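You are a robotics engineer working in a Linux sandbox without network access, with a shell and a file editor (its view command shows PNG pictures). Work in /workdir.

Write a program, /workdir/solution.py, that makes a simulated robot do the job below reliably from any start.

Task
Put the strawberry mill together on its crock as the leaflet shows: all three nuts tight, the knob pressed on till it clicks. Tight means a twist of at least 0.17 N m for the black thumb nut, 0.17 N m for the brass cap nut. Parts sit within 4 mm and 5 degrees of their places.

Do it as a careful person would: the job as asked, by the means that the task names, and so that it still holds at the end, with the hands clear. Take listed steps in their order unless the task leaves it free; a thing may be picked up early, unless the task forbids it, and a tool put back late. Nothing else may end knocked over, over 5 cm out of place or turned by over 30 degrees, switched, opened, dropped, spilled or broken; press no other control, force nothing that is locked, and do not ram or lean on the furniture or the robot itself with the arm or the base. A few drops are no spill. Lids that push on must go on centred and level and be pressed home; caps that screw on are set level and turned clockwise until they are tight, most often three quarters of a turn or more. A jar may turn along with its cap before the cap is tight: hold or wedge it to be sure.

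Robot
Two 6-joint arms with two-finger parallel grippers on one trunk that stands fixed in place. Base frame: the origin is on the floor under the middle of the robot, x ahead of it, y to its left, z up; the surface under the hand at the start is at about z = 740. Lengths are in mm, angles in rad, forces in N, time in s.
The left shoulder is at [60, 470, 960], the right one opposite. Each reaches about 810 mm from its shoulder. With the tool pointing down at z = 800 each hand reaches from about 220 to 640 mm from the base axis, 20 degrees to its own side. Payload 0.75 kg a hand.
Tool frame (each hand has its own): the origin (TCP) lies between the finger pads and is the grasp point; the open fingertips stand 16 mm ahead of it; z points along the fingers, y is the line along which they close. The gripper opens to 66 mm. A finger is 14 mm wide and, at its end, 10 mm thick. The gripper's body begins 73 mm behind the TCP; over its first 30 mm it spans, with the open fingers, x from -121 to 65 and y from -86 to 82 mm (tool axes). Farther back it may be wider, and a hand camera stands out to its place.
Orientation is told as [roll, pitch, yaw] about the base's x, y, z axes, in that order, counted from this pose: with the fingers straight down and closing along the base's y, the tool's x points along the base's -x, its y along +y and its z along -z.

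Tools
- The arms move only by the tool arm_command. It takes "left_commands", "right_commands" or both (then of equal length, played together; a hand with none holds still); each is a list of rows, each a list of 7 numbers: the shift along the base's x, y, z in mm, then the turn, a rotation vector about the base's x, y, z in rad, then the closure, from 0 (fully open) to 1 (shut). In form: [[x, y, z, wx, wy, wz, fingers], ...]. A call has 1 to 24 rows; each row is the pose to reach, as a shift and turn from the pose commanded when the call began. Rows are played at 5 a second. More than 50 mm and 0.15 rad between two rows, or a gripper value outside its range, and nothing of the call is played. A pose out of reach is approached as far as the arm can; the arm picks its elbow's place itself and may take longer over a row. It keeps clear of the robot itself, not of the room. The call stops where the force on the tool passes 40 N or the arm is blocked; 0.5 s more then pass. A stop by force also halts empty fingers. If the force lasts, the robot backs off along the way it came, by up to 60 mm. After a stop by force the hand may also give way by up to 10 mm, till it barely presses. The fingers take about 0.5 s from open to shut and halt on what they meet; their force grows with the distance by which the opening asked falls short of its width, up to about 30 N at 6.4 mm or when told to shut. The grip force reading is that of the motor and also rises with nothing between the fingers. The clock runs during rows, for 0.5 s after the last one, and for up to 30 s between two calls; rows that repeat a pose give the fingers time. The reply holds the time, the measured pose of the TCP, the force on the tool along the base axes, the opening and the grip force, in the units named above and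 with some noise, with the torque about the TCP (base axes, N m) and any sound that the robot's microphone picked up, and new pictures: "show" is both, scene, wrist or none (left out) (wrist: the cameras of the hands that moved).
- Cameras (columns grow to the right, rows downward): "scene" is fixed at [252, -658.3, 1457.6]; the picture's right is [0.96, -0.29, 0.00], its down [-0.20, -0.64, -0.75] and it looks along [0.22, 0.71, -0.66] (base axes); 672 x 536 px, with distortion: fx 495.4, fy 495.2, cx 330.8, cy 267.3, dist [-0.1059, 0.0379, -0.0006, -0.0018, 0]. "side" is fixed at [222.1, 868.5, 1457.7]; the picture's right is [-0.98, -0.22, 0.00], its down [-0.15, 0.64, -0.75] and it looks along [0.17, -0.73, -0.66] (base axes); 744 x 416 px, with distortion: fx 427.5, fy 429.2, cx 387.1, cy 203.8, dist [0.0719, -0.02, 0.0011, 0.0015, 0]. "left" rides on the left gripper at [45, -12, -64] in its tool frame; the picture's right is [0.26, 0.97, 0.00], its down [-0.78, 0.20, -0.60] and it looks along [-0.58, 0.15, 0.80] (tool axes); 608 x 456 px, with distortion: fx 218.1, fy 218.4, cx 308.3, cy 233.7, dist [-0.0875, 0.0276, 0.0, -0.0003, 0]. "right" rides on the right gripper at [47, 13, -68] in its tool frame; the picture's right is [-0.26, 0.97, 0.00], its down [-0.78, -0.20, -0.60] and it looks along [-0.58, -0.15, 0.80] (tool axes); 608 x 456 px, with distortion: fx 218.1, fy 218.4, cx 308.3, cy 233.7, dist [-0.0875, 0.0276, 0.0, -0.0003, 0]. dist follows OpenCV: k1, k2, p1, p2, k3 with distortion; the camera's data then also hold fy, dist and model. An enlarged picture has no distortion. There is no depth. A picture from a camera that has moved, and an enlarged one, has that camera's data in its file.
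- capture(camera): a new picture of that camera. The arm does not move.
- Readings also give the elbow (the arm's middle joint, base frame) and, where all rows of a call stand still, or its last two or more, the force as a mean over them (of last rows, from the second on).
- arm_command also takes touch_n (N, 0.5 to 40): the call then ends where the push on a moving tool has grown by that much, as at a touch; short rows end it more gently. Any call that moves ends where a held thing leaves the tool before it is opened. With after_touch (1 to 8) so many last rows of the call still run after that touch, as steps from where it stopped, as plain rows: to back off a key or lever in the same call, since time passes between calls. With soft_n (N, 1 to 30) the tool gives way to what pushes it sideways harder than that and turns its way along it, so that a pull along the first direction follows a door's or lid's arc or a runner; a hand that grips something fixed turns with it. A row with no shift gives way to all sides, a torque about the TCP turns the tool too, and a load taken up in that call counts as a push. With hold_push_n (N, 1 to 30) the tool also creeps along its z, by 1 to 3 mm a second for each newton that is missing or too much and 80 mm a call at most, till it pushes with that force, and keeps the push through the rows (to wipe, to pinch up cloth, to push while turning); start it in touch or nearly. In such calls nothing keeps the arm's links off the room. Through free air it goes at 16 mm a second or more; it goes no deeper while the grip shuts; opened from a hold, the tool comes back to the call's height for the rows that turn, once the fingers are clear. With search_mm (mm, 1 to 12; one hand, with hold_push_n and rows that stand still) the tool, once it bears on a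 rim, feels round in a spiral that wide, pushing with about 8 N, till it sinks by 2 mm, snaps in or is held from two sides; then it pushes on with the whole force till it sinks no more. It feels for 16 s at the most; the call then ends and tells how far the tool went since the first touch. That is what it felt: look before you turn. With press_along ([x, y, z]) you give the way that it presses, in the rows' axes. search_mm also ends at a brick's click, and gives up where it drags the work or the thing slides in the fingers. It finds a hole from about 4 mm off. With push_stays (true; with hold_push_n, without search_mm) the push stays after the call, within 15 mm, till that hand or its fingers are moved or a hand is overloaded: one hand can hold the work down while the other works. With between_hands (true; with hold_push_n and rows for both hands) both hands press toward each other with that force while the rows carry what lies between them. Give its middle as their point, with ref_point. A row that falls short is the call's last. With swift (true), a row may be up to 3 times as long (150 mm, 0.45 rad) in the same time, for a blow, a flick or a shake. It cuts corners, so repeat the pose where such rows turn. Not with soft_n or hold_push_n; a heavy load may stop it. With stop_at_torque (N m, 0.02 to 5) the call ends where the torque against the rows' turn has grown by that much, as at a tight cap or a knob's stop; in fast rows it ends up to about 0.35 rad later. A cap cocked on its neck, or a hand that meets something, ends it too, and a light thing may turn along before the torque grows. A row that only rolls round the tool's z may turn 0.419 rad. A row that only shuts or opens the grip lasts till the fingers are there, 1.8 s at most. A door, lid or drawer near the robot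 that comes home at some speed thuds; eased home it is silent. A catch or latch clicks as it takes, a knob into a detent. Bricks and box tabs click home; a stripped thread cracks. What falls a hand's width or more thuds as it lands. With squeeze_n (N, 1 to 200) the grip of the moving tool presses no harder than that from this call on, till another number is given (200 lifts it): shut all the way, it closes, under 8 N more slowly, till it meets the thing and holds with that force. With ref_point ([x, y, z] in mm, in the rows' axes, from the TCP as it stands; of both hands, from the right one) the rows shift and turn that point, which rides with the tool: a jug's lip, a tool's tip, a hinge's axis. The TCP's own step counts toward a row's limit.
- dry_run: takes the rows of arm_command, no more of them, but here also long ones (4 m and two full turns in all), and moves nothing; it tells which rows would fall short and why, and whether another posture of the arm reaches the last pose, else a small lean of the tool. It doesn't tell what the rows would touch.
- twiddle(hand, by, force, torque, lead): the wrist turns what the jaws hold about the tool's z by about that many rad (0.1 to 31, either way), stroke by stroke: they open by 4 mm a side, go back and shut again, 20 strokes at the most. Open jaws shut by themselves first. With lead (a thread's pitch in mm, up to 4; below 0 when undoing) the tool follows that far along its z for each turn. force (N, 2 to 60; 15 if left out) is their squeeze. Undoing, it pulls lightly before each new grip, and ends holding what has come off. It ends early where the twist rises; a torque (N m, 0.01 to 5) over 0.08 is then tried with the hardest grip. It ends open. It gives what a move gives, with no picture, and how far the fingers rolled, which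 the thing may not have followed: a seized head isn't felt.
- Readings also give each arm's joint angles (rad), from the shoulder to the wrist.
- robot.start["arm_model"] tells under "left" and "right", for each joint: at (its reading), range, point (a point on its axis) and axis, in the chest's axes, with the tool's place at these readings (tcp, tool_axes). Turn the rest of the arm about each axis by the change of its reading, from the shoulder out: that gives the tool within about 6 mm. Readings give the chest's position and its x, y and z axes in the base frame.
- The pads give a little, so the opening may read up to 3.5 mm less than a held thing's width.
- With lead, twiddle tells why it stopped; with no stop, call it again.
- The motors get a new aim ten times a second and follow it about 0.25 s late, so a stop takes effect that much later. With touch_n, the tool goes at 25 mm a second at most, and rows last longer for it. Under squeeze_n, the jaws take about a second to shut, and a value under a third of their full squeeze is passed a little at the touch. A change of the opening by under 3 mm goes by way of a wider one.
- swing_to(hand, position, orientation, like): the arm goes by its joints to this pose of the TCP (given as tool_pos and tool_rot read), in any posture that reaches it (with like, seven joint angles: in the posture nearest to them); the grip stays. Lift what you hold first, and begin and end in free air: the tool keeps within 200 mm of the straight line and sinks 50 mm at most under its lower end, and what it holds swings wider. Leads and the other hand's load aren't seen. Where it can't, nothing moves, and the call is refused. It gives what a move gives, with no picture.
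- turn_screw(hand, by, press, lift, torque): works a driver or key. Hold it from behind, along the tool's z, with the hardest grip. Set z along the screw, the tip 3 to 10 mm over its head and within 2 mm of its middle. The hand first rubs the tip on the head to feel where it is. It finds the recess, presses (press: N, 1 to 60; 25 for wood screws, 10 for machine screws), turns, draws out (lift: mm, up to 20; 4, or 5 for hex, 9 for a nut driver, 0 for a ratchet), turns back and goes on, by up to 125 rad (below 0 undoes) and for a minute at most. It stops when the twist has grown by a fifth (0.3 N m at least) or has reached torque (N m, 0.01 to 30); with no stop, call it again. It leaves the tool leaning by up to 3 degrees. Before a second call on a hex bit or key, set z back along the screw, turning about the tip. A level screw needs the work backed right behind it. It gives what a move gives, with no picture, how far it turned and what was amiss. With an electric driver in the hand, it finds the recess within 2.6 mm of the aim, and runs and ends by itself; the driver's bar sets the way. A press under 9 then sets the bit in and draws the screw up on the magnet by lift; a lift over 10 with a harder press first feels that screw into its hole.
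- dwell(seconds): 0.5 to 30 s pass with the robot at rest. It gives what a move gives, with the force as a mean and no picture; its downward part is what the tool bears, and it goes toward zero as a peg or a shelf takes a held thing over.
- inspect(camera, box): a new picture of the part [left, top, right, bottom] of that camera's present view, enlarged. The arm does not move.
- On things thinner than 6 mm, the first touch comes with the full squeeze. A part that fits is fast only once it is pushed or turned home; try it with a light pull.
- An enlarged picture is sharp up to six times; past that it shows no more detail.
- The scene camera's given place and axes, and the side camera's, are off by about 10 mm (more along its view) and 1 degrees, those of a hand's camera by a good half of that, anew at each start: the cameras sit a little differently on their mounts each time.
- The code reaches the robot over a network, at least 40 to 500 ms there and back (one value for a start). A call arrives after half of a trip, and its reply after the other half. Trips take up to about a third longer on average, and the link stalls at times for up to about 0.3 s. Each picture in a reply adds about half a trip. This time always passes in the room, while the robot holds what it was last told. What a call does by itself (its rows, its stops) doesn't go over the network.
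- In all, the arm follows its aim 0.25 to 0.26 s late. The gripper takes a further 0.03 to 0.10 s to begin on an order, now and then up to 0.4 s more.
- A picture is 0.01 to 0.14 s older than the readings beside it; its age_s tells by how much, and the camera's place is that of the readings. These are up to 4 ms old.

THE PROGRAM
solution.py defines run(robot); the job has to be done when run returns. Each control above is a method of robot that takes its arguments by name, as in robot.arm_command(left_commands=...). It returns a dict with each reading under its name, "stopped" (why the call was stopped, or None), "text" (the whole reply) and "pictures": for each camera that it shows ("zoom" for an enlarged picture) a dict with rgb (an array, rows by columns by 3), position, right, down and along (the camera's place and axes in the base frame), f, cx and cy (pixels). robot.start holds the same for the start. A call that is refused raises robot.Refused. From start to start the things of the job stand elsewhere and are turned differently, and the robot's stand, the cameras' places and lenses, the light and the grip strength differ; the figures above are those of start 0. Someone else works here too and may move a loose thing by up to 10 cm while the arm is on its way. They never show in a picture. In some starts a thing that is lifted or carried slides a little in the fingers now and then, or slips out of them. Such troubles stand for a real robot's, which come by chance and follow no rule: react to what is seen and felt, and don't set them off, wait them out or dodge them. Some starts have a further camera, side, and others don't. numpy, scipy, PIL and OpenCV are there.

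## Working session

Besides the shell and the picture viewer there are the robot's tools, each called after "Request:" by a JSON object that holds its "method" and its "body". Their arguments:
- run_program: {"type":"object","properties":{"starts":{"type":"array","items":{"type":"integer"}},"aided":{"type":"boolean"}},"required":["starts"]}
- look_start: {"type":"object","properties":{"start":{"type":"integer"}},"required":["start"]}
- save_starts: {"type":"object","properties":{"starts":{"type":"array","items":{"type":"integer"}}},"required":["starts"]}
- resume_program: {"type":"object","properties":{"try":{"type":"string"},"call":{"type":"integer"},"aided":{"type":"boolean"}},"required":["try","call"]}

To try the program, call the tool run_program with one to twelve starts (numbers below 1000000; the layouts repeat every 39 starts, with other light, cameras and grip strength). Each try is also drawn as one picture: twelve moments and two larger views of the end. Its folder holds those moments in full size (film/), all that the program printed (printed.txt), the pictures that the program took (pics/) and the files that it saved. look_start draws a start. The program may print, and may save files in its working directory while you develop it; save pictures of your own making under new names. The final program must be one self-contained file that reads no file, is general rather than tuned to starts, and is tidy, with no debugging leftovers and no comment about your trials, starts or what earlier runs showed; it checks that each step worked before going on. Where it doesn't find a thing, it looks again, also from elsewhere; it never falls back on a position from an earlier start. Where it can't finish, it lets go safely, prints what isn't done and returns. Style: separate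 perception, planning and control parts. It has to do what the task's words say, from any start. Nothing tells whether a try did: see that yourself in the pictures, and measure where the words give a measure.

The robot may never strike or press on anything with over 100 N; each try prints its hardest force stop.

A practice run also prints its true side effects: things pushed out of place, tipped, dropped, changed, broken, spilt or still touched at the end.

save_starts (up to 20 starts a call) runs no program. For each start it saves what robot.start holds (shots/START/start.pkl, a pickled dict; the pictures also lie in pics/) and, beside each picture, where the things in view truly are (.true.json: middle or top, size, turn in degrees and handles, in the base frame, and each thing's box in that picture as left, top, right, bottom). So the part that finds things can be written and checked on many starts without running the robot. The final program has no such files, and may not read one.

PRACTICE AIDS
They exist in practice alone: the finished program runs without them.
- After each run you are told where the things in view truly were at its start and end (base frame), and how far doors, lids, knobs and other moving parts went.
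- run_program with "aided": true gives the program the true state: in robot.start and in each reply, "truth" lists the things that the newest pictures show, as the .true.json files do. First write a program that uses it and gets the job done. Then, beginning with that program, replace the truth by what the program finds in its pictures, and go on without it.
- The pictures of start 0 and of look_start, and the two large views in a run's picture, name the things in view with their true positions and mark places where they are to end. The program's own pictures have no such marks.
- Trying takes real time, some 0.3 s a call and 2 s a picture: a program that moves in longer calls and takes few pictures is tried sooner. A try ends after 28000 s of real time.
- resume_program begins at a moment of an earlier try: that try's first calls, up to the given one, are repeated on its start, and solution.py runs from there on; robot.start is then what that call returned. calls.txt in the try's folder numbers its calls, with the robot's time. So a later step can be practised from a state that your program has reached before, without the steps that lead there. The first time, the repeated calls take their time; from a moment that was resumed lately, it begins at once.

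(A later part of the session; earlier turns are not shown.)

View /workdir/view/a.png

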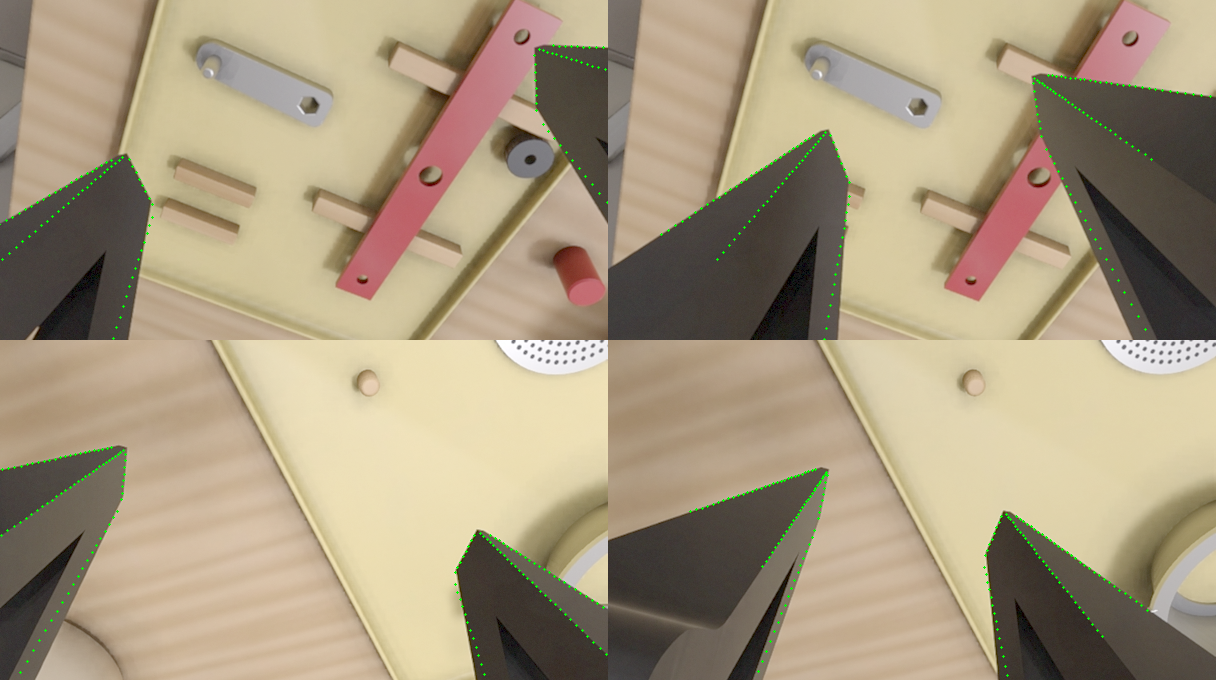

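```bash
cd /workdir; ls -la . src dev runs; cat src/00_head.py src/10_shape.py
```

```text
.:
total 44
drwxr-xr-x  9 agent agent 4096 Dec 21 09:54 .
drwxr-xr-x 22 root  root  4096 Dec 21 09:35 ..
drwxr-xr-x  2 agent agent 4096 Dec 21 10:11 dev
drwxr-xr-x  2 agent agent 4096 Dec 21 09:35 pics
drwxr-xr-x  6 agent agent 4096 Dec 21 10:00 runs
drwxr-xr-x 30 agent agent 4096 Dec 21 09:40 shots
-rw-r--r--  1 agent agent 4779 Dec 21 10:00 solution.py
drwxr-xr-x  2 agent agent 4096 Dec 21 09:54 src
drwxr-xr-x  3 agent agent 4096 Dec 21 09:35 start0
drwxr-xr-x  2 agent agent 4096 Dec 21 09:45 view

dev:
total 248
drwxr-xr-x 2 agent agent   4096 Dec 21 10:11 .
drwxr-xr-x 9 agent agent   4096 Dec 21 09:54 ..
-rw-r--r-- 1 agent agent   1341 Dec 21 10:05 c1.py
-rw-r--r-- 1 agent agent   2319 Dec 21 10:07 c2.py
-rw-r--r-- 1 agent agent 159143 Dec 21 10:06 cal.pkl
-rw-r--r-- 1 agent agent    575 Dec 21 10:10 f1.py
-rw-r--r-- 1 agent agent   1728 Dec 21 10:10 f2.py
-rw-r--r-- 1 agent agent    736 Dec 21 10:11 f3.py
-rw-r--r-- 1 agent agent   2605 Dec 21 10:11 f4.py
-rw-r--r-- 1 agent agent   1413 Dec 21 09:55 g1.py
-rw-r--r-- 1 agent agent   2294 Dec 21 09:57 g2.py
-rw-r--r-- 1 agent agent   3931 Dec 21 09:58 g3.py
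-rw-r--r-- 1 agent agent   4107 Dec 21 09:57 geo.py
-rw-r--r-- 1 agent agent    965 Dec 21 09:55 hop.pkl
-rw-r--r-- 1 agent agent    741 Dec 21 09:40 lay.py
-rw-r--r-- 1 agent agent    630 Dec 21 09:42 mont.py
-rw-r--r-- 1 agent agent   1607 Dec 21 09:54 ortho.py
-rw-r--r-- 1 agent agent   1466 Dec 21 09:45 plan.py
-rw-r--r-- 1 agent agent    498 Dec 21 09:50 showlog.py
-rw-r--r-- 1 agent agent    278 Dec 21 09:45 truth.py
-rw-r--r-- 1 agent agent   1749 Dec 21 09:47 x1.py
-rw-r--r-- 1 agent agent   2103 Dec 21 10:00 x2.py
-rw-r--r-- 1 agent agent   2676 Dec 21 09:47 xlib.py

runs:
total 24
drwxr-xr-x 6 agent agent 4096 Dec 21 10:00 .
drwxr-xr-x 9 agent agent 4096 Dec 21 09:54 ..
drwxr-xr-x 4 agent agent 4096 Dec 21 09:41 003_start0
drwxr-xr-x 4 agent agent 4096 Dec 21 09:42 004_start0
drwxr-xr-x 4 agent agent 4096 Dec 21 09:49 005_start0
drwxr-xr-x 4 agent agent 4096 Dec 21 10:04 006_start0

src:
total 36
drwxr-xr-x 2 agent agent  4096 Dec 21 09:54 .
drwxr-xr-x 9 agent agent  4096 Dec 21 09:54 ..
-rw-r--r-- 1 agent agent  2576 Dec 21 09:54 00_head.py
-rw-r--r-- 1 agent agent  7461 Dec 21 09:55 10_shape.py
-rw-r--r-- 1 agent agent 13042 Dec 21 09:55 20_fit.py
"""Assemble the strawberry mill on its crock.

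The file has five parts: geometry, the parts' shapes, perception, control and
planning, followed by the job itself.  Lengths are in mm, angles in rad.  A pose
is a 4 x 4 matrix; a part's frame has its origin in the middle of its underside
and z up.
"""
import itertools

import cv2
import numpy as np
from scipy import ndimage
from scipy.spatial.transform import Rotation

# =============================================================================
# Geometry
# =============================================================================

DEG = np.pi / 180
UP = np.array([0.0, 0.0, 1.0])
FINGERS_DOWN = np.diag([-1.0, 1.0, -1.0])


def unit(v):
    v = np.asarray(v, float)
    return v / np.maximum(np.linalg.norm(v, axis=-1, keepdims=True), 1e-9)


def norm(v):
    return float(np.linalg.norm(v))


def wrap(angle, period=2 * np.pi):
    return (angle + period / 2) % period - period / 2


def turn(vector):
    """Rotation matrix of a rotation vector."""
    return cv2.Rodrigues(np.asarray(vector, float))[0]


def turn_of(matrix):
    """Rotation vector of a rotation matrix."""
    return Rotation.from_matrix(matrix[:3, :3]).as_rotvec()


def about_z(angle):
    return turn([0, 0, angle])


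def turn_between(a, b):
    """The smallest rotation that takes direction a to direction b."""
    a, b = unit(a), unit(b)
    axis = np.cross(a, b)
    return turn(unit(axis) * np.arctan2(norm(axis), a @ b))


def pose(position=(0, 0, 0), rotation=None):
    result = np.eye(4)
    result[:3, 3] = position
    if rotation is not None:
        result[:3, :3] = rotation
    return result


def standing(x, y, z, yaw=0.0):
    return pose((x, y, z), about_z(yaw))


def inverse(frame):
    return pose(-frame[:3, :3].T @ frame[:3, 3], frame[:3, :3].T)


def carry(frame, points):
    """Points given in a frame, expressed in that frame's parent."""
    return np.asarray(points, float) @ frame[:3, :3].T + frame[:3, 3]


def shifted(frame, by):
    return pose(frame[:3, 3] + by, frame[:3, :3])


def turned_about(frame, point, rotation):
    return pose(point + rotation @ (frame[:3, 3] - point), rotation @ frame[:3, :3])


def yaw_of(frame):
    return float(np.arctan2(frame[1, 0], frame[0, 0]))


def tilt_of(frame):
    return float(np.arccos(np.clip(frame[2, 2], -1, 1)))


def heading(angle):
    return np.array([np.cos(angle), np.sin(angle), 0.0])


def bearing(vector):
    return float(np.arctan2(vector[1], vector[0]))


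def skew(v):
    return np.array([[0, -v[2], v[1]], [v[2], 0, -v[0]], [-v[1], v[0], 0]])


# =============================================================================
# The parts' shapes
# =============================================================================

# A cue tells how the colour changes from a face across its edge, as a direction
# in (brightness, red over blue, red over green).  Its negative suits a hole.
CUES = np.array([(0, 0, 0), (0, 1, 0), (0, 0, -1), (0, -1, 0), (1, 0, 0), (-1, 0, 0)], float)
PLAIN, COOL, RED, WARM, DARK, BRIGHT = range(6)
SKIN = 0.3


def cue_vectors(cues):
    cues = np.asarray(cues).astype(int)
    return CUES[np.abs(cues)] * np.sign(cues)[..., None]


class Shape:
    """A rigid body as the cameras see it: edges, round walls and solid matter.

    An edge sample is a row of point, tangent, weight and cue; outlines run anticlockwise.
    """

    def __init__(self, spacing=1.0):
        self.spacing = spacing
        self.edges = np.zeros((0, 8))
        self.walls = []
        self.solids = []
        self._grid = None

    def _line(self, a, b, weight, cue, least=1):
        count = max(least, round(norm(b - a) / self.spacing))
        along = (np.arange(count)[:, None] + 0.5) / count
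        return np.c_[a + along * (b - a), np.tile([*unit(b - a), weight, cue], (count, 1))]

    def ring(self, radius, z, cue=PLAIN, weight=1.0, at=(0, 0), skip=None):
        """A level circular edge; skip(x, y) marks stretches where there is none."""
        count = max(20, int(2 * np.pi * round(radius) / self.spacing))
        a = (np.arange(count) + 0.5) * 2 * np.pi / count
        x, y, one = at[0] + radius * np.cos(a), at[1] + radius * np.sin(a), np.ones(count)
        rows = np.c_[x, y, z * one, -np.sin(a), np.cos(a), 0 * one, weight * one, cue * one]
        self.edges = np.vstack([self.edges, rows if skip is None else rows[~skip(x, y)]])

    def path(self, corners, cue=PLAIN, weight=1.0):
        """Straight edges through the given corners."""
        corners = np.asarray(corners, float)
        self.edges = np.vstack([self.edges] + [self._line(a, b, weight, cue) for a, b in zip(corners, corners[1:])])

    def outline(self, corners, z, cue=PLAIN, weight=1.0, closed=True):
        self.path([(x, y, z) for x, y in list(corners) + list(corners[:closed])], cue, weight)

    def wall(self, r0, z0, r1, z1, cue=PLAIN, weight=1.0, at=(0, 0)):
        """A round wall, whose outline depends on the viewpoint."""
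        self.walls.append((np.array(at, float), r0, z0, r1, z1, weight, cue))

    def lathe(self, profile, at=(0, 0)):
        """Solid matter: a polygon of (radius, z) turned about an upright axis."""
        profile = np.array(profile, float)
        reach = profile[:, 0].max()
        low = (at[0] - reach, at[1] - reach, profile[:, 1].min())
        high = (at[0] + reach, at[1] + reach, profile[:, 1].max())
        mirrored = np.where(profile[:, :1] == 0, profile - (2, 0), profile)
        self.solids.append((low, high, lambda x, y, z: within(mirrored, np.hypot(x - at[0], y - at[1]), z)))

    def rod(self, radius, z0, z1, at=(0, 0)):
        self.lathe([(0, z0), (radius, z0), (radius, z1), (0, z1)], at)

    def prism(self, corners, z0, z1, holes=()):
        """Solid matter: a polygon raised from z0 to z1, less round holes (x, y, radius)."""
        corners = np.array(corners, float)

        def inside(x, y, z):
            solid = within(corners, x, y) & (z > z0 + SKIN) & (z < z1 - SKIN)
            for hx, hy, radius in holes:
                solid &= np.hypot(x - hx, y - hy) > radius + SKIN
            return solid
        self.solids.append(((*corners.min(0), z0), (*corners.max(0), z1), inside))

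    def pin(self, radius, z0, z1, chamfer, weight=1.0, at=(0, 0)):
        """An upright round pin with a chamfered end."""
        self.wall(radius, z0, radius, z1 - chamfer, PLAIN, weight, at)
        self.ring(radius, z1 - chamfer, PLAIN, weight * 0.6, at)
        self.ring(radius - chamfer, z1, PLAIN, weight * 0.6, at)
        self.rod(radius, z0, z1 - chamfer / 2, at)

    def edges_from(self, eye):
        """All edge samples, with the outlines of round walls as seen from eye."""
        rows = [self.edges]
        for at, r0, z0, r1, z1, weight, cue in self.walls:
            away = eye[:2] - at
            cosine = (r0 + (r1 - r0) * (eye[2] - z0) / (z1 - z0)) / max(norm(away), 1e-6)
            for side in (1, -1) if abs(cosine) < 0.9 else ():
                out = heading(bearing(away) + side * np.arccos(cosine))
                rows.append(self._line((*at, z0) + r0 * out, (*at, z1) + r1 * out, weight, cue * side, 3))
        return np.vstack(rows)

    def grid(self):
        """The solid matter as (lowest corner, cell size, boolean cells)."""
        if self._grid is None:
            low = np.min([s[0] for s in self.solids], axis=0) - 2
            high = np.max([s[1] for s in self.solids], axis=0) + 2
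            cell = 0.5 if np.prod(high - low) < 6e5 else 1.0
            axes = [np.arange(a, b, cell) + cell / 2 for a, b in zip(low, high)]
            cells = np.zeros([len(a) for a in axes], bool)
            for a, b, inside in self.solids:
                span = [slice(*np.searchsorted(axis, (u, v))) for axis, u, v in zip(axes, a, b)]
                cells[tuple(span)] |= inside(*np.meshgrid(*[x[s] for x, s in zip(axes, span)], indexing='ij'))
            self._grid = low, cell, cells
        return self._grid

    def contains(self, points):
        low, cell, cells = self.grid()
        index = np.clip(((points - low) / cell).astype(int), 0, np.array(cells.shape) - 1)
        return cells[index[..., 0], index[..., 1], index[..., 2]]

    def hides(self, points, eye):
        """Which of the points this body hides from eye (all in its own frame)."""
        low, cell, cells = self.grid()
        high = low + cell * np.array(cells.shape)
        ray = unit(eye - points)
        ray[np.abs(ray) < 1e-6] = 1e-6
        a, b = (low - points) / ray, (high - points) / ray
        enter = np.maximum(np.minimum(a, b).max(1), 1.2)
        leave = np.minimum(np.maximum(a, b).min(1), np.linalg.norm(eye - points, axis=1))
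        crossing = np.flatnonzero(leave > enter)
        hidden = np.zeros(len(points), bool)
        if len(crossing):
            enter, leave = enter[crossing, None], leave[crossing, None]
            steps = enter + (leave - enter) * np.linspace(0, 1, int((leave - enter).max() / cell / 1.3) + 2)
            hidden[crossing] = self.contains(points[crossing, None] + steps[..., None] * ray[crossing, None]).any(1)
        return hidden


def within(polygon, x, y):
    """Which points lie inside a polygon by more than the skin's depth."""
    scale = 10
    low = polygon.min(0) - 1
    size = ((polygon.max(0) + 1 - low) * scale).astype(int)
    mask = np.zeros(size[::-1], np.uint8)
    cv2.fillPoly(mask, [np.round((polygon - low) * scale).astype(np.int32)], 1)
    deep = cv2.distanceTransform(mask, cv2.DIST_L2, 3) > SKIN * scale
    column = np.clip(((x - low[0]) * scale).astype(int), 0, size[0] - 1)
    row = np.clip(((y - low[1]) * scale).astype(int), 0, size[1] - 1)
    return deep[row, column]


def rectangle(x0, x1, y0, y1):
    return [(x0, y0), (x1, y0), (x1, y1), (x0, y1)]


def arc(radius, start, end, count, at=(0, 0)):
    return [(at[0] + radius * np.cos(a), at[1] + radius * np.sin(a)) for a in np.linspace(start, end, count)]


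def hexagon(across_flats, phase=0.0):
    return arc(across_flats / np.sqrt(3), phase, phase + 300 * DEG, 6)
```

```bash
cd /workdir; cat src/20_fit.py; cat dev/xlib.py; cat dev/geo.py
```

```text
# =============================================================================
# Perception
# =============================================================================

class Picture:
    """One camera picture, with the pose at which the camera is taken to be."""

    def __init__(self, data, frame=None):
        self.rgb = np.asarray(data['rgb'])
        self.height, self.width = self.rgb.shape[:2]
        self.focal = np.array([data['f'], data.get('fy', data['f'])], float)
        self.centre = np.array([data['cx'], data['cy']], float)
        self.distortion = np.array(data['dist'], float) if 'dist' in data else None
        axes = np.column_stack([data['right'], data['down'], data['along']])
        self.told = pose(data['position'], Rotation.from_matrix(axes).as_matrix())
        self.frame = self.told if frame is None else frame
        self._tones = {}

    @property
    def eye(self):
        return self.frame[:3, 3]

    def project(self, points):
        """Pixels of points; those behind the camera land far outside the picture."""
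        local = (np.asarray(points, float) - self.eye) @ self.frame[:3, :3]
        depth = local[..., 2]
        x, y = local[..., 0] / np.maximum(depth, 1e-3), local[..., 1] / np.maximum(depth, 1e-3)
        if self.distortion is not None:
            k1, k2, p1, p2 = self.distortion[:4]
            r2 = np.minimum(x * x + y * y, 4.0)
            gain = 1 + k1 * r2 + k2 * r2 * r2
            x, y = (x * gain + 2 * p1 * x * y + p2 * (r2 + 2 * x * x),
                    y * gain + p1 * (r2 + 2 * y * y) + 2 * p2 * x * y)
        pixels = np.stack([x, y], -1) * self.focal + self.centre
        return np.where(depth[..., None] > 1, np.clip(pixels, -1e4, 1e4), -1e4)

    def rays(self, pixels):
        flat = (np.asarray(pixels, float).reshape(-1, 1, 2) - self.centre) / self.focal
        if self.distortion is not None:
            flat = cv2.undistortPointsIter(flat, np.eye(3), self.distortion, None, None,
                                           (cv2.TERM_CRITERIA_COUNT, 30, 0))
        flat = flat.reshape(-1, 2)
        return unit(np.c_[flat, np.ones(len(flat))] @ self.frame[:3, :3].T)

    def shows(self, pixels, margin=2):
        return ((pixels >= margin) & (pixels <= (self.width - 1 - margin, self.height - 1 - margin))).all(-1)

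    def pixels_per_mm(self, point):
        return self.focal[0] / max((point - self.eye) @ self.frame[:3, 2], 20.0)

    def tones(self, blur):
        """Brightness and two colour contrasts, on a scale that is fair to dark things."""
        if blur not in self._tones:
            r, g, b = cv2.split(np.log(cv2.GaussianBlur(self.rgb.astype(np.float32), (0, 0), blur) + 30))
            self._tones[blur] = cv2.merge([(r + g + b) / 3, 0.9 * (r - b), 0.9 * (r - g)])
        return self._tones[blur]

    def sample(self, image, pixels):
        pixels = pixels.astype(np.float32)
        return cv2.remap(image, pixels[..., 0], pixels[..., 1], cv2.INTER_LINEAR, borderMode=cv2.BORDER_REPLICATE)


class Body:
    """A shape at a pose."""

    def __init__(self, shape, frame):
        self.shape, self.frame = shape, frame

    def hides(self, points, eye):
        back = inverse(self.frame)
        return self.shape.hides(carry(back, points), carry(back, eye))


def visible_edges(picture, bodies, blockers=(), limit=500):
    """Samples of the bodies' edges that the picture should show."""
    found = []
    for body in bodies:
        rows = body.shape.edges_from(carry(inverse(body.frame), picture.eye))
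        found.append(np.c_[carry(body.frame, rows[:, :3]), rows[:, 3:6] @ body.frame[:3, :3].T, rows[:, 6:]])
    found = np.vstack(found)
    found = found[picture.shows(picture.project(found[:, :3]), 3)]
    found = found[np.abs(np.sum(unit(found[:, :3] - picture.eye) * found[:, 3:6], 1)) < 0.97]
    found = thinned(found, 2 * limit)
    for body in [*blockers, *bodies]:
        found = found[~body.hides(found[:, :3], picture.eye)]
    return thinned(found, limit)


def thinned(rows, limit):
    return rows if len(rows) <= limit else rows[np.linspace(0, len(rows) - 1, limit).astype(int)]


def pixel_normals(picture, edges):
    pixels = picture.project(edges[:, :3])
    along = unit(picture.project(edges[:, :3] + 0.1 * edges[:, 3:6]) - pixels)
    return pixels, np.c_[-along[:, 1], along[:, 0]]


EDGE_HALF = 0.035


def agreement(change, cues):
    """1 where a change of colour goes the cue's way, 0 where it goes against it."""
    return np.clip(0.6 + np.sum(change * cues, -1) / 0.06, 0, 1) + 0.3 * ~np.any(cues, axis=-1)


def edges_across(picture, pixels, normals, cues, reach, blur, most=6):
    """Edges met along each normal: their offsets in pixels and their clearness from 0 to 1."""
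    step = max(0.5, blur / 2)
    count = int(reach / step) + 3
    offsets = np.arange(-count, count + 1) * step
    line = pixels[:, None] + offsets[None, :, None] * normals[:, None]
    aside = np.c_[normals[:, 1], -normals[:, 0]][:, None] * 1.6 * blur
    left, middle, right = (picture.sample(picture.tones(blur), line + k * aside) for k in (-1, 0, 1))
    change = np.gradient((left + middle + right) / 3, step, axis=1) * blur * 2.5
    slope = np.linalg.norm(change, axis=2)
    askew = np.linalg.norm(right - left, axis=2) / 3.2 * 2.5
    a, b, c = slope[:, :-2], slope[:, 1:-1], slope[:, 2:]
    strength = np.maximum(b - 1.5 * askew[:, 1:-1], 0)
    clearness = strength ** 2 / (strength ** 2 + EDGE_HALF ** 2) * (0.7 + 0.3 * strength / (strength + 0.2))
    clearness *= agreement(change[:, 1:-1], cue_vectors(cues)[:, None])
    clearness *= (b >= a) & (b > c) & picture.shows(line[:, 1:-1], 1)
    place = offsets[1:-1] + step * 0.5 * (a - c) / np.minimum(a - 2 * b + c, -1e-9) * (clearness > 0)
    best = np.argsort(-clearness, axis=1)[:, :most]
    return np.take_along_axis(place, best, 1), np.take_along_axis(clearness, best, 1)


class EdgeEvidence:
    """The edges found in one picture near the predicted edges of some bodies."""

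    def __init__(self, picture, bodies, blockers, centre, reach_mm, limit):
        edges = visible_edges(picture, bodies, blockers, limit)
        self.points, self.weights, self.count = edges[:, :3], edges[:, 6], len(edges)
        if self.count < 8:
            return
        depth = np.maximum((self.points - picture.eye) @ picture.frame[:3, 2], 20)
        self.scale = picture.focal[0] / depth
        reach = float(np.clip(reach_mm * np.median(self.scale), 3, 60))
        blur = 0.8 if reach < 9 else 1.3 if reach < 22 else 2.2
        pixels, normals = pixel_normals(picture, edges)
        self.offsets, self.clearness = edges_across(picture, pixels, normals, edges[:, 7], reach, blur)
        gradient = np.column_stack([np.sum((picture.project(self.points + 0.05 * axis) - pixels) * normals, 1) / 0.05
                                    for axis in np.eye(3)])
        self.jacobian = np.c_[gradient, np.cross(self.points - centre, gradient)]

    def pull(self, move, spread_mm):
        """For a trial move: each sample's miss in pixels, its support and its spread in pixels."""
        spread = np.maximum(spread_mm * self.scale, 0.7)
        miss = self.offsets - (self.jacobian @ move)[:, None]
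        near = self.clearness * np.exp(-0.5 * (miss / spread[:, None]) ** 2)
        total = near.sum(1)
        return (near * miss).sum(1) / (total + 1e-9), near.max(1), spread


class Fit:
    """The outcome of fitting: the move that was found and how well the edges agree."""

    def __init__(self, move, score, count, information):
        self.move, self.score, self.count, self.information = move, score, count, information


def refine(views, bodies, centre, prior, reach, finest=0.15, limit=400, start=None):
    """Move the bodies together till their edges lie on the pictures' edges.

    views holds (picture, blocking bodies); prior is the 6 x 6 information matrix
    of the move, a shift and a turn about centre.
    """
    total = np.zeros(6) if start is None else np.array(start, float)
    reaches = [reach]
    while reaches[-1] > 5 * finest:
        reaches.append(reaches[-1] / 2.2)
    score, count, information = 0.0, 0, prior
    for reach in reaches + reaches[-1:]:
        move = move_about(centre, total)
        moved = [Body(b.shape, move @ b.frame) for b in bodies]
        evidence = [EdgeEvidence(p, moved, blockers, centre + total[:3], reach, limit) for p, blockers in views]
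        evidence = [e for e in evidence if e.count >= 8]
        if not evidence:
            return Fit(move, 0.0, 0, prior)
        step = np.zeros(6)
        for spread in np.geomspace(reach / 2, max(reach / 4.5, finest), 7):
            information, push = prior.copy(), -prior @ (total + step)
            for e in evidence:
                miss, support, pixels = e.pull(step, spread)
                weight = e.weights * support / (support + 0.15) / pixels ** 2 * min(1.0, 80 / e.count)
                information += e.jacobian.T @ (e.jacobian * weight[:, None])
                push += e.jacobian.T @ (weight * miss)
            step += np.linalg.solve(information, push)
        total = np.r_[total[:3] + step[:3], turn_of(turn(step[3:]) @ turn(total[3:]))]
        count = sum(e.count for e in evidence)
        score = (sum(e.weights @ e.pull(step, 1.5 * finest)[1] for e in evidence)
                 / sum(e.weights.sum() for e in evidence))
    return Fit(move_about(centre, total), float(score), count, information)


def move_about(centre, vector):
    rotation = turn(vector[3:])
    return pose(centre + vector[:3] - rotation @ centre, rotation)


def loosely(shift, tilt, yaw=None, axis=UP):
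    """Information matrix for a move of about this shift, tilt of the axis and turn about it."""
    along = np.outer(axis, axis)
    information = np.zeros((6, 6))
    information[:3, :3] = np.diag(np.ones(3) / np.square(shift))
    information[3:, 3:] = (np.eye(3) - along) / tilt ** 2 + along / (yaw or tilt) ** 2
    return information


class EdgeMaps:
    """How well each pixel of a shrunk picture suits an edge of a given cue and direction."""

    def __init__(self, picture, shrink, span):
        tones = picture.tones(0.8)
        if shrink > 1:
            tones = cv2.resize(tones, None, fx=1 / shrink, fy=1 / shrink, interpolation=cv2.INTER_AREA)
        self.gx, self.gy = (cv2.Sobel(tones, cv2.CV_32F, *order) / 4 for order in ((1, 0), (0, 1)))
        xx, yy, xy = (self.gx * self.gx).sum(2), (self.gy * self.gy).sum(2), (self.gx * self.gy).sum(2)
        energy = np.hypot(xx - yy, 2 * xy)
        self.angle = 0.5 * np.arctan2(2 * xy, xx - yy)
        self.clearness = energy / (energy + (2.2 * EDGE_HALF) ** 2)
        self.span, self.made = span, {}

    def windows(self, cue, direction):
        """Indexed by row and column, the square of the map around that pixel."""
        key = (abs(cue), (direction + 8 * (cue < 0)) % (16 if cue else 8))
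        if key not in self.made:
            angle = key[1] * np.pi / 8
            match = self.clearness * np.exp(-0.5 * (wrap(self.angle - angle, np.pi) / (14 * DEG)) ** 2)
            match = match * agreement(self.gx * np.cos(angle) + self.gy * np.sin(angle), CUES[key[0]])
            wide = cv2.dilate(match.astype(np.float32), np.ones((3, 3), np.uint8))
            wide = cv2.GaussianBlur(wide, (0, 0), 1.0) - cv2.blur(wide, (21, 21)) * 0.5
            self.made[key] = np.lib.stride_tricks.sliding_window_view(
                np.pad(wide, (self.span, self.span + 2)), (2 * self.span + 1,) * 2)
        return self.made[key]


def search(picture, guesses, blockers, centre, reach, grain, keep=3):
    """Slide each guess (a list of bodies) across the picture; give the best (score, guess, shift)."""
    shrink = max(1, int(grain * picture.pixels_per_mm(centre)))
    span = int(np.ceil(reach * picture.pixels_per_mm(centre) / shrink))
    maps = EdgeMaps(picture, shrink, span)
    middle = picture.project(centre)
    depth = (centre - picture.eye) @ picture.frame[:3, 2]
    found = []
    for number, bodies in enumerate(guesses):
        edges = visible_edges(picture, bodies, blockers, 160)
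        if len(edges) < 12:
            continue
        pixels, normals = pixel_normals(picture, edges)
        directions = np.round(np.arctan2(normals[:, 1], normals[:, 0]) / (np.pi / 8)).astype(int)
        scores = np.zeros((2 * span + 1,) * 2, np.float32)
        for edge, direction, (column, row) in zip(edges, directions, ((pixels + 0.5) / shrink).astype(int)):
            scores += np.float32(edge[6]) * maps.windows(int(edge[7]), direction)[row, column]
        scores /= edges[:, 6].sum()
        peaks = np.argwhere(scores == ndimage.maximum_filter(scores, 5))
        for v, u in peaks[np.argsort(-scores[tuple(peaks.T)])[:keep]]:
            ray = picture.rays(middle + shrink * np.array([u - span, v - span]))[0]
            shift = picture.eye + ray * depth / (ray @ picture.frame[:3, 2]) - centre
            found.append((float(scores[v, u]), number, shift))
    return sorted(found, key=lambda f: -f[0])[:keep]
import numpy as np, pickle, cv2
from scipy.spatial.transform import Rotation as Rot
R0=np.diag([-1.,1,-1])
SH={'left':np.array([60.,470,960]),'right':np.array([60.,-470,960])}
def rv(v): return Rot.from_rotvec(v).as_matrix()
def lg(R): return Rot.from_matrix(R).as_rotvec()
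def Rz(a): return rv([0,0,a])
def Ry(a): return rv([0,a,0])
def toolR(yaw,lean=0): return Rz(yaw)@Ry(-lean)@R0
LOG=[]
class Arm:
    def __init__(s,robot,name,state): s.r=robot;s.n=name;s.st=state;s.grip=0.0
    @property
    def pos(s): return np.array(s.st[s.n+'_tool_pos'])
    @property
    def R(s): return Rot.from_euler('xyz',s.st[s.n+'_tool_rot']).as_matrix()@R0
    @property
    def F(s): return np.array(s.st[s.n+'_contact_force'])
    @property
    def gap(s): return s.st[s.n+'_finger_gap']
    def upd(s,r):
        for k,v in r.items():
            if k!='pictures': s.st[k]=v
        return r
    def rows(s,rows,**k):
        return s.upd(s.r.arm_command(**{s.n+'_commands':[[float(x) for x in r] for r in rows]},**k))
    def shift(s,d,w=(0,0,0),step=35,astep=0.12,hold=1,**k):
        d=np.array(d,float);w=np.array(w,float)
        n=int(max(1,np.ceil(np.linalg.norm(d)/step),np.ceil(np.linalg.norm(w)/astep)))
        while n>0:
            m=min(n,22); f=m/n
            rows=[[*(d*f*(i+1)/m),*(w*f*(i+1)/m),s.grip] for i in range(m)]
            r=s.rows(rows+[rows[-1]]*hold,**k)
            if r['stopped']: print('stopped',r['stopped']); break
            d=d*(1-f);w=w*(1-f);n-=m
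        return r
    def go(s,p,R,it=2,**k):
        for i in range(it):
            r=s.shift(np.array(p)-s.pos,lg(R@s.R.T),**k)
        return r
    def setgrip(s,g,**k):
        s.grip=g; return s.rows([[0,0,0,0,0,0,g]]*3,**k)
    def az(s,p): d=np.array(p)-SH[s.n]; return np.arctan2(d[1],d[0])
    def rec(s,tag,r):
        for c,p in r['pictures'].items(): LOG.append(dict(tag=tag,cam=s.n,kind=c,pic=p,st={k:v for k,v in s.st.items() if k not in('pictures','text','arm_model')}))
    def shot(s,tag):
        r=s.r.capture(camera=s.n); s.rec(tag,r); return r['pictures'][s.n]
    def zoom(s,tag,pic,P,rad):
        d=np.array(P)-pic['position']; c=np.array([d@pic['right'],d@pic['down'],d@pic['along']])
        x,y=c[:2]/c[2]; r2=x*x+y*y; k=1+pic['dist'][0]*r2+pic['dist'][1]*r2*r2
        u=pic['f']*x*k+pic['cx']; v=pic['f']*y*k+pic['cy']; h=rad*pic['f']/c[2]
        H,W=pic['rgb'].shape[:2]
        box=[int(max(0,u-h*4/3)),int(max(0,v-h)),int(min(W,u+h*4/3)),int(min(H,v+h))]
        r=s.r.inspect(camera=s.n,box=box); s.rec(tag,r); return r['pictures']['zoom']
def save(): pickle.dump(LOG,open('log.pkl','wb'))
def truth(st,name): return [t for t in st['truth'] if t['name']==name]
import pickle,sys,time
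for f in('00_head','10_shape','20_fit'): exec(open(f'/workdir/src/{f}.py').read())
from scipy.optimize import least_squares
exec('\n'.join(l for l in open('/workdir/dev/ortho.py').read().split('\n') if not l.startswith('exec')))
def draw(pic,bodies,blockers=(),sc=1,col=(0,255,0),im=None):
    if im is None:
        im=(255*(pic.rgb[:,:,::-1]/255.)**0.75).astype(np.uint8)
        if sc!=1: im=cv2.resize(im,None,fx=sc,fy=sc,interpolation=cv2.INTER_CUBIC)
    P=visible_edges(pic,bodies,blockers,700)[:,:3]
    for u,v in np.round((pic.project(P)+0.5)*sc-0.5).astype(int): im[v,u]=col; im[v,min(u+1,im.shape[1]-1)]=col
    return im
def locate(pic,shape,F,reach=20,yaws=(0,),grain=1.0,r0=3,blockers=(),finest=0.15,depths=np.arange(-20,21,4),keep=8,tilts=((0,0),)):
    c=carry(F,shape.edges[:,:3].mean(0)*[0,0,1]); ray=unit(c-pic.eye)
    G=[[Body(shape,shifted(turned_about(F@standing(0,0,0,y),c,turn([a,b,0])),ray*d))] for y in yaws for d in depths for a,b in tilts]
    best=None
    for s,k,sh in search(pic,G,blockers,c,reach,grain,keep=keep):
        F1=turned_about(G[k][0].frame,pic.eye,turn_between(c-pic.eye,c+sh-pic.eye))
        f=refine([(pic,blockers)],[Body(shape,F1)],c+sh,loosely(8,3*DEG),r0,finest)
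        if best is None or f.score>best[0]: best=(f.score,f.move@F1)
    return best
def loadz(run,n):
    d=json.load(open(f'{run}/pics/{n}.json')); d['rgb']=cv2.imread(f'{run}/pics/{n}.png')[:,:,::-1].copy(); return Picture(d)
TILTS=[(0,0)]+[(3*DEG*np.cos(a),3*DEG*np.sin(a)) for a in np.arange(6)*np.pi/3]
def fitparams(make,par,free,views,rounds=((1.5,.5),(1,.3),(.7,.2),(.6,.15),(.5,.12)),tie=None):
    """views: list of [pic, frame, blockers]"""
    for reach,spread in rounds:
        sh=make(par); data=[]
        for pic,F,bl in views:
            eye=carry(inverse(F),pic.eye)
            E=sh.edges_from(eye); P,T,W=E[:,:3],E[:,3:6],E[:,6]; Pw=carry(F,P)
            ok=pic.shows(pic.project(Pw),4)&~sh.hides(P,eye)
            for b in bl: ok&=~b.hides(Pw,pic.eye)
            px,n=pixel_normals(pic,np.c_[Pw,T@F[:3,:3].T])
            s=pic.pixels_per_mm(F[:3,3])
            off,cl=edges_across(pic,px,n,E[:,7],max(3,reach*s),0.8 if s<5 else 1.2)
            near=cl*np.exp(-.5*(off/max(.8,spread*s*1.5))**2); k=near.argmax(1); i=np.arange(len(k))
            ok&=near[i,k]>0.15
            data.append((ok,px+n*off[i,k][:,None],n,np.sqrt(cl[i,k]*W),max(.6,spread*s*.5)))
        # linearise shape in its parameters
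        base=[sh.edges_from(carry(inverse(F),pic.eye))[:,:3] for pic,F,bl in views]
        D=[]
        for nme in free:
            q=dict(par); q[nme]+=1e-4; s2=make(q); d=[]
            for (pic,F,bl),b in zip(views,base):
                e=s2.edges_from(carry(inverse(F),pic.eye))[:,:3]
                if len(e)!=len(b):
                    q[nme]-=2e-4; e=make(q).edges_from(carry(inverse(F),pic.eye))[:,:3]; q[nme]+=2e-4; d.append(-(e-b)/1e-4 if len(e)==len(b) else b*0)
                else: d.append((e-b)/1e-4)
            D.append(d)
        nf=len(free)
        def res(x):
            out=[x[:nf]/3.0]
            for j,((pic,F,bl),(ok,tg,n,w,sg)) in enumerate(zip(views,data)):
                P=base[j][ok]+sum(D[i][j][ok]*x[i] for i in range(nf))
                v=x[nf+6*j:nf+6*j+6]
                r=np.sum((pic.project(carry(F@pose(v[:3],turn(v[3:]/100)),P))-tg[ok])*n[ok],1)/sg
                out.append(w[ok]*np.sign(r)*np.sqrt(np.log1p(r*r))); out.append(v/10)
            return np.concatenate(out)
        o=least_squares(res,np.zeros(nf+6*len(views)),max_nfev=12)
        for i,nme in enumerate(free): par[nme]+=o.x[i]
        for j,v in enumerate(views): w=o.x[nf+6*j:nf+6*j+6]; v[1]=v[1]@pose(w[:3],turn(w[3:]/100))
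    sd=np.sqrt(np.diag(np.linalg.inv(o.jac.T@o.jac)))[:nf]
    print({n:(round(float(par[n]),2),round(float(s),2)) for n,s in zip(free,sd)})
    return par
def tru(e,name,i=0):
    t=[t for t in TR if t['name']==name][i]
    return standing(t['centre'][0],t['centre'][1],t['foot_top_z'][0],t['yaw']*DEG)
import json
TR=json.load(open('/workdir/shots/0/pics/000_scene.true.json'))['things']
```

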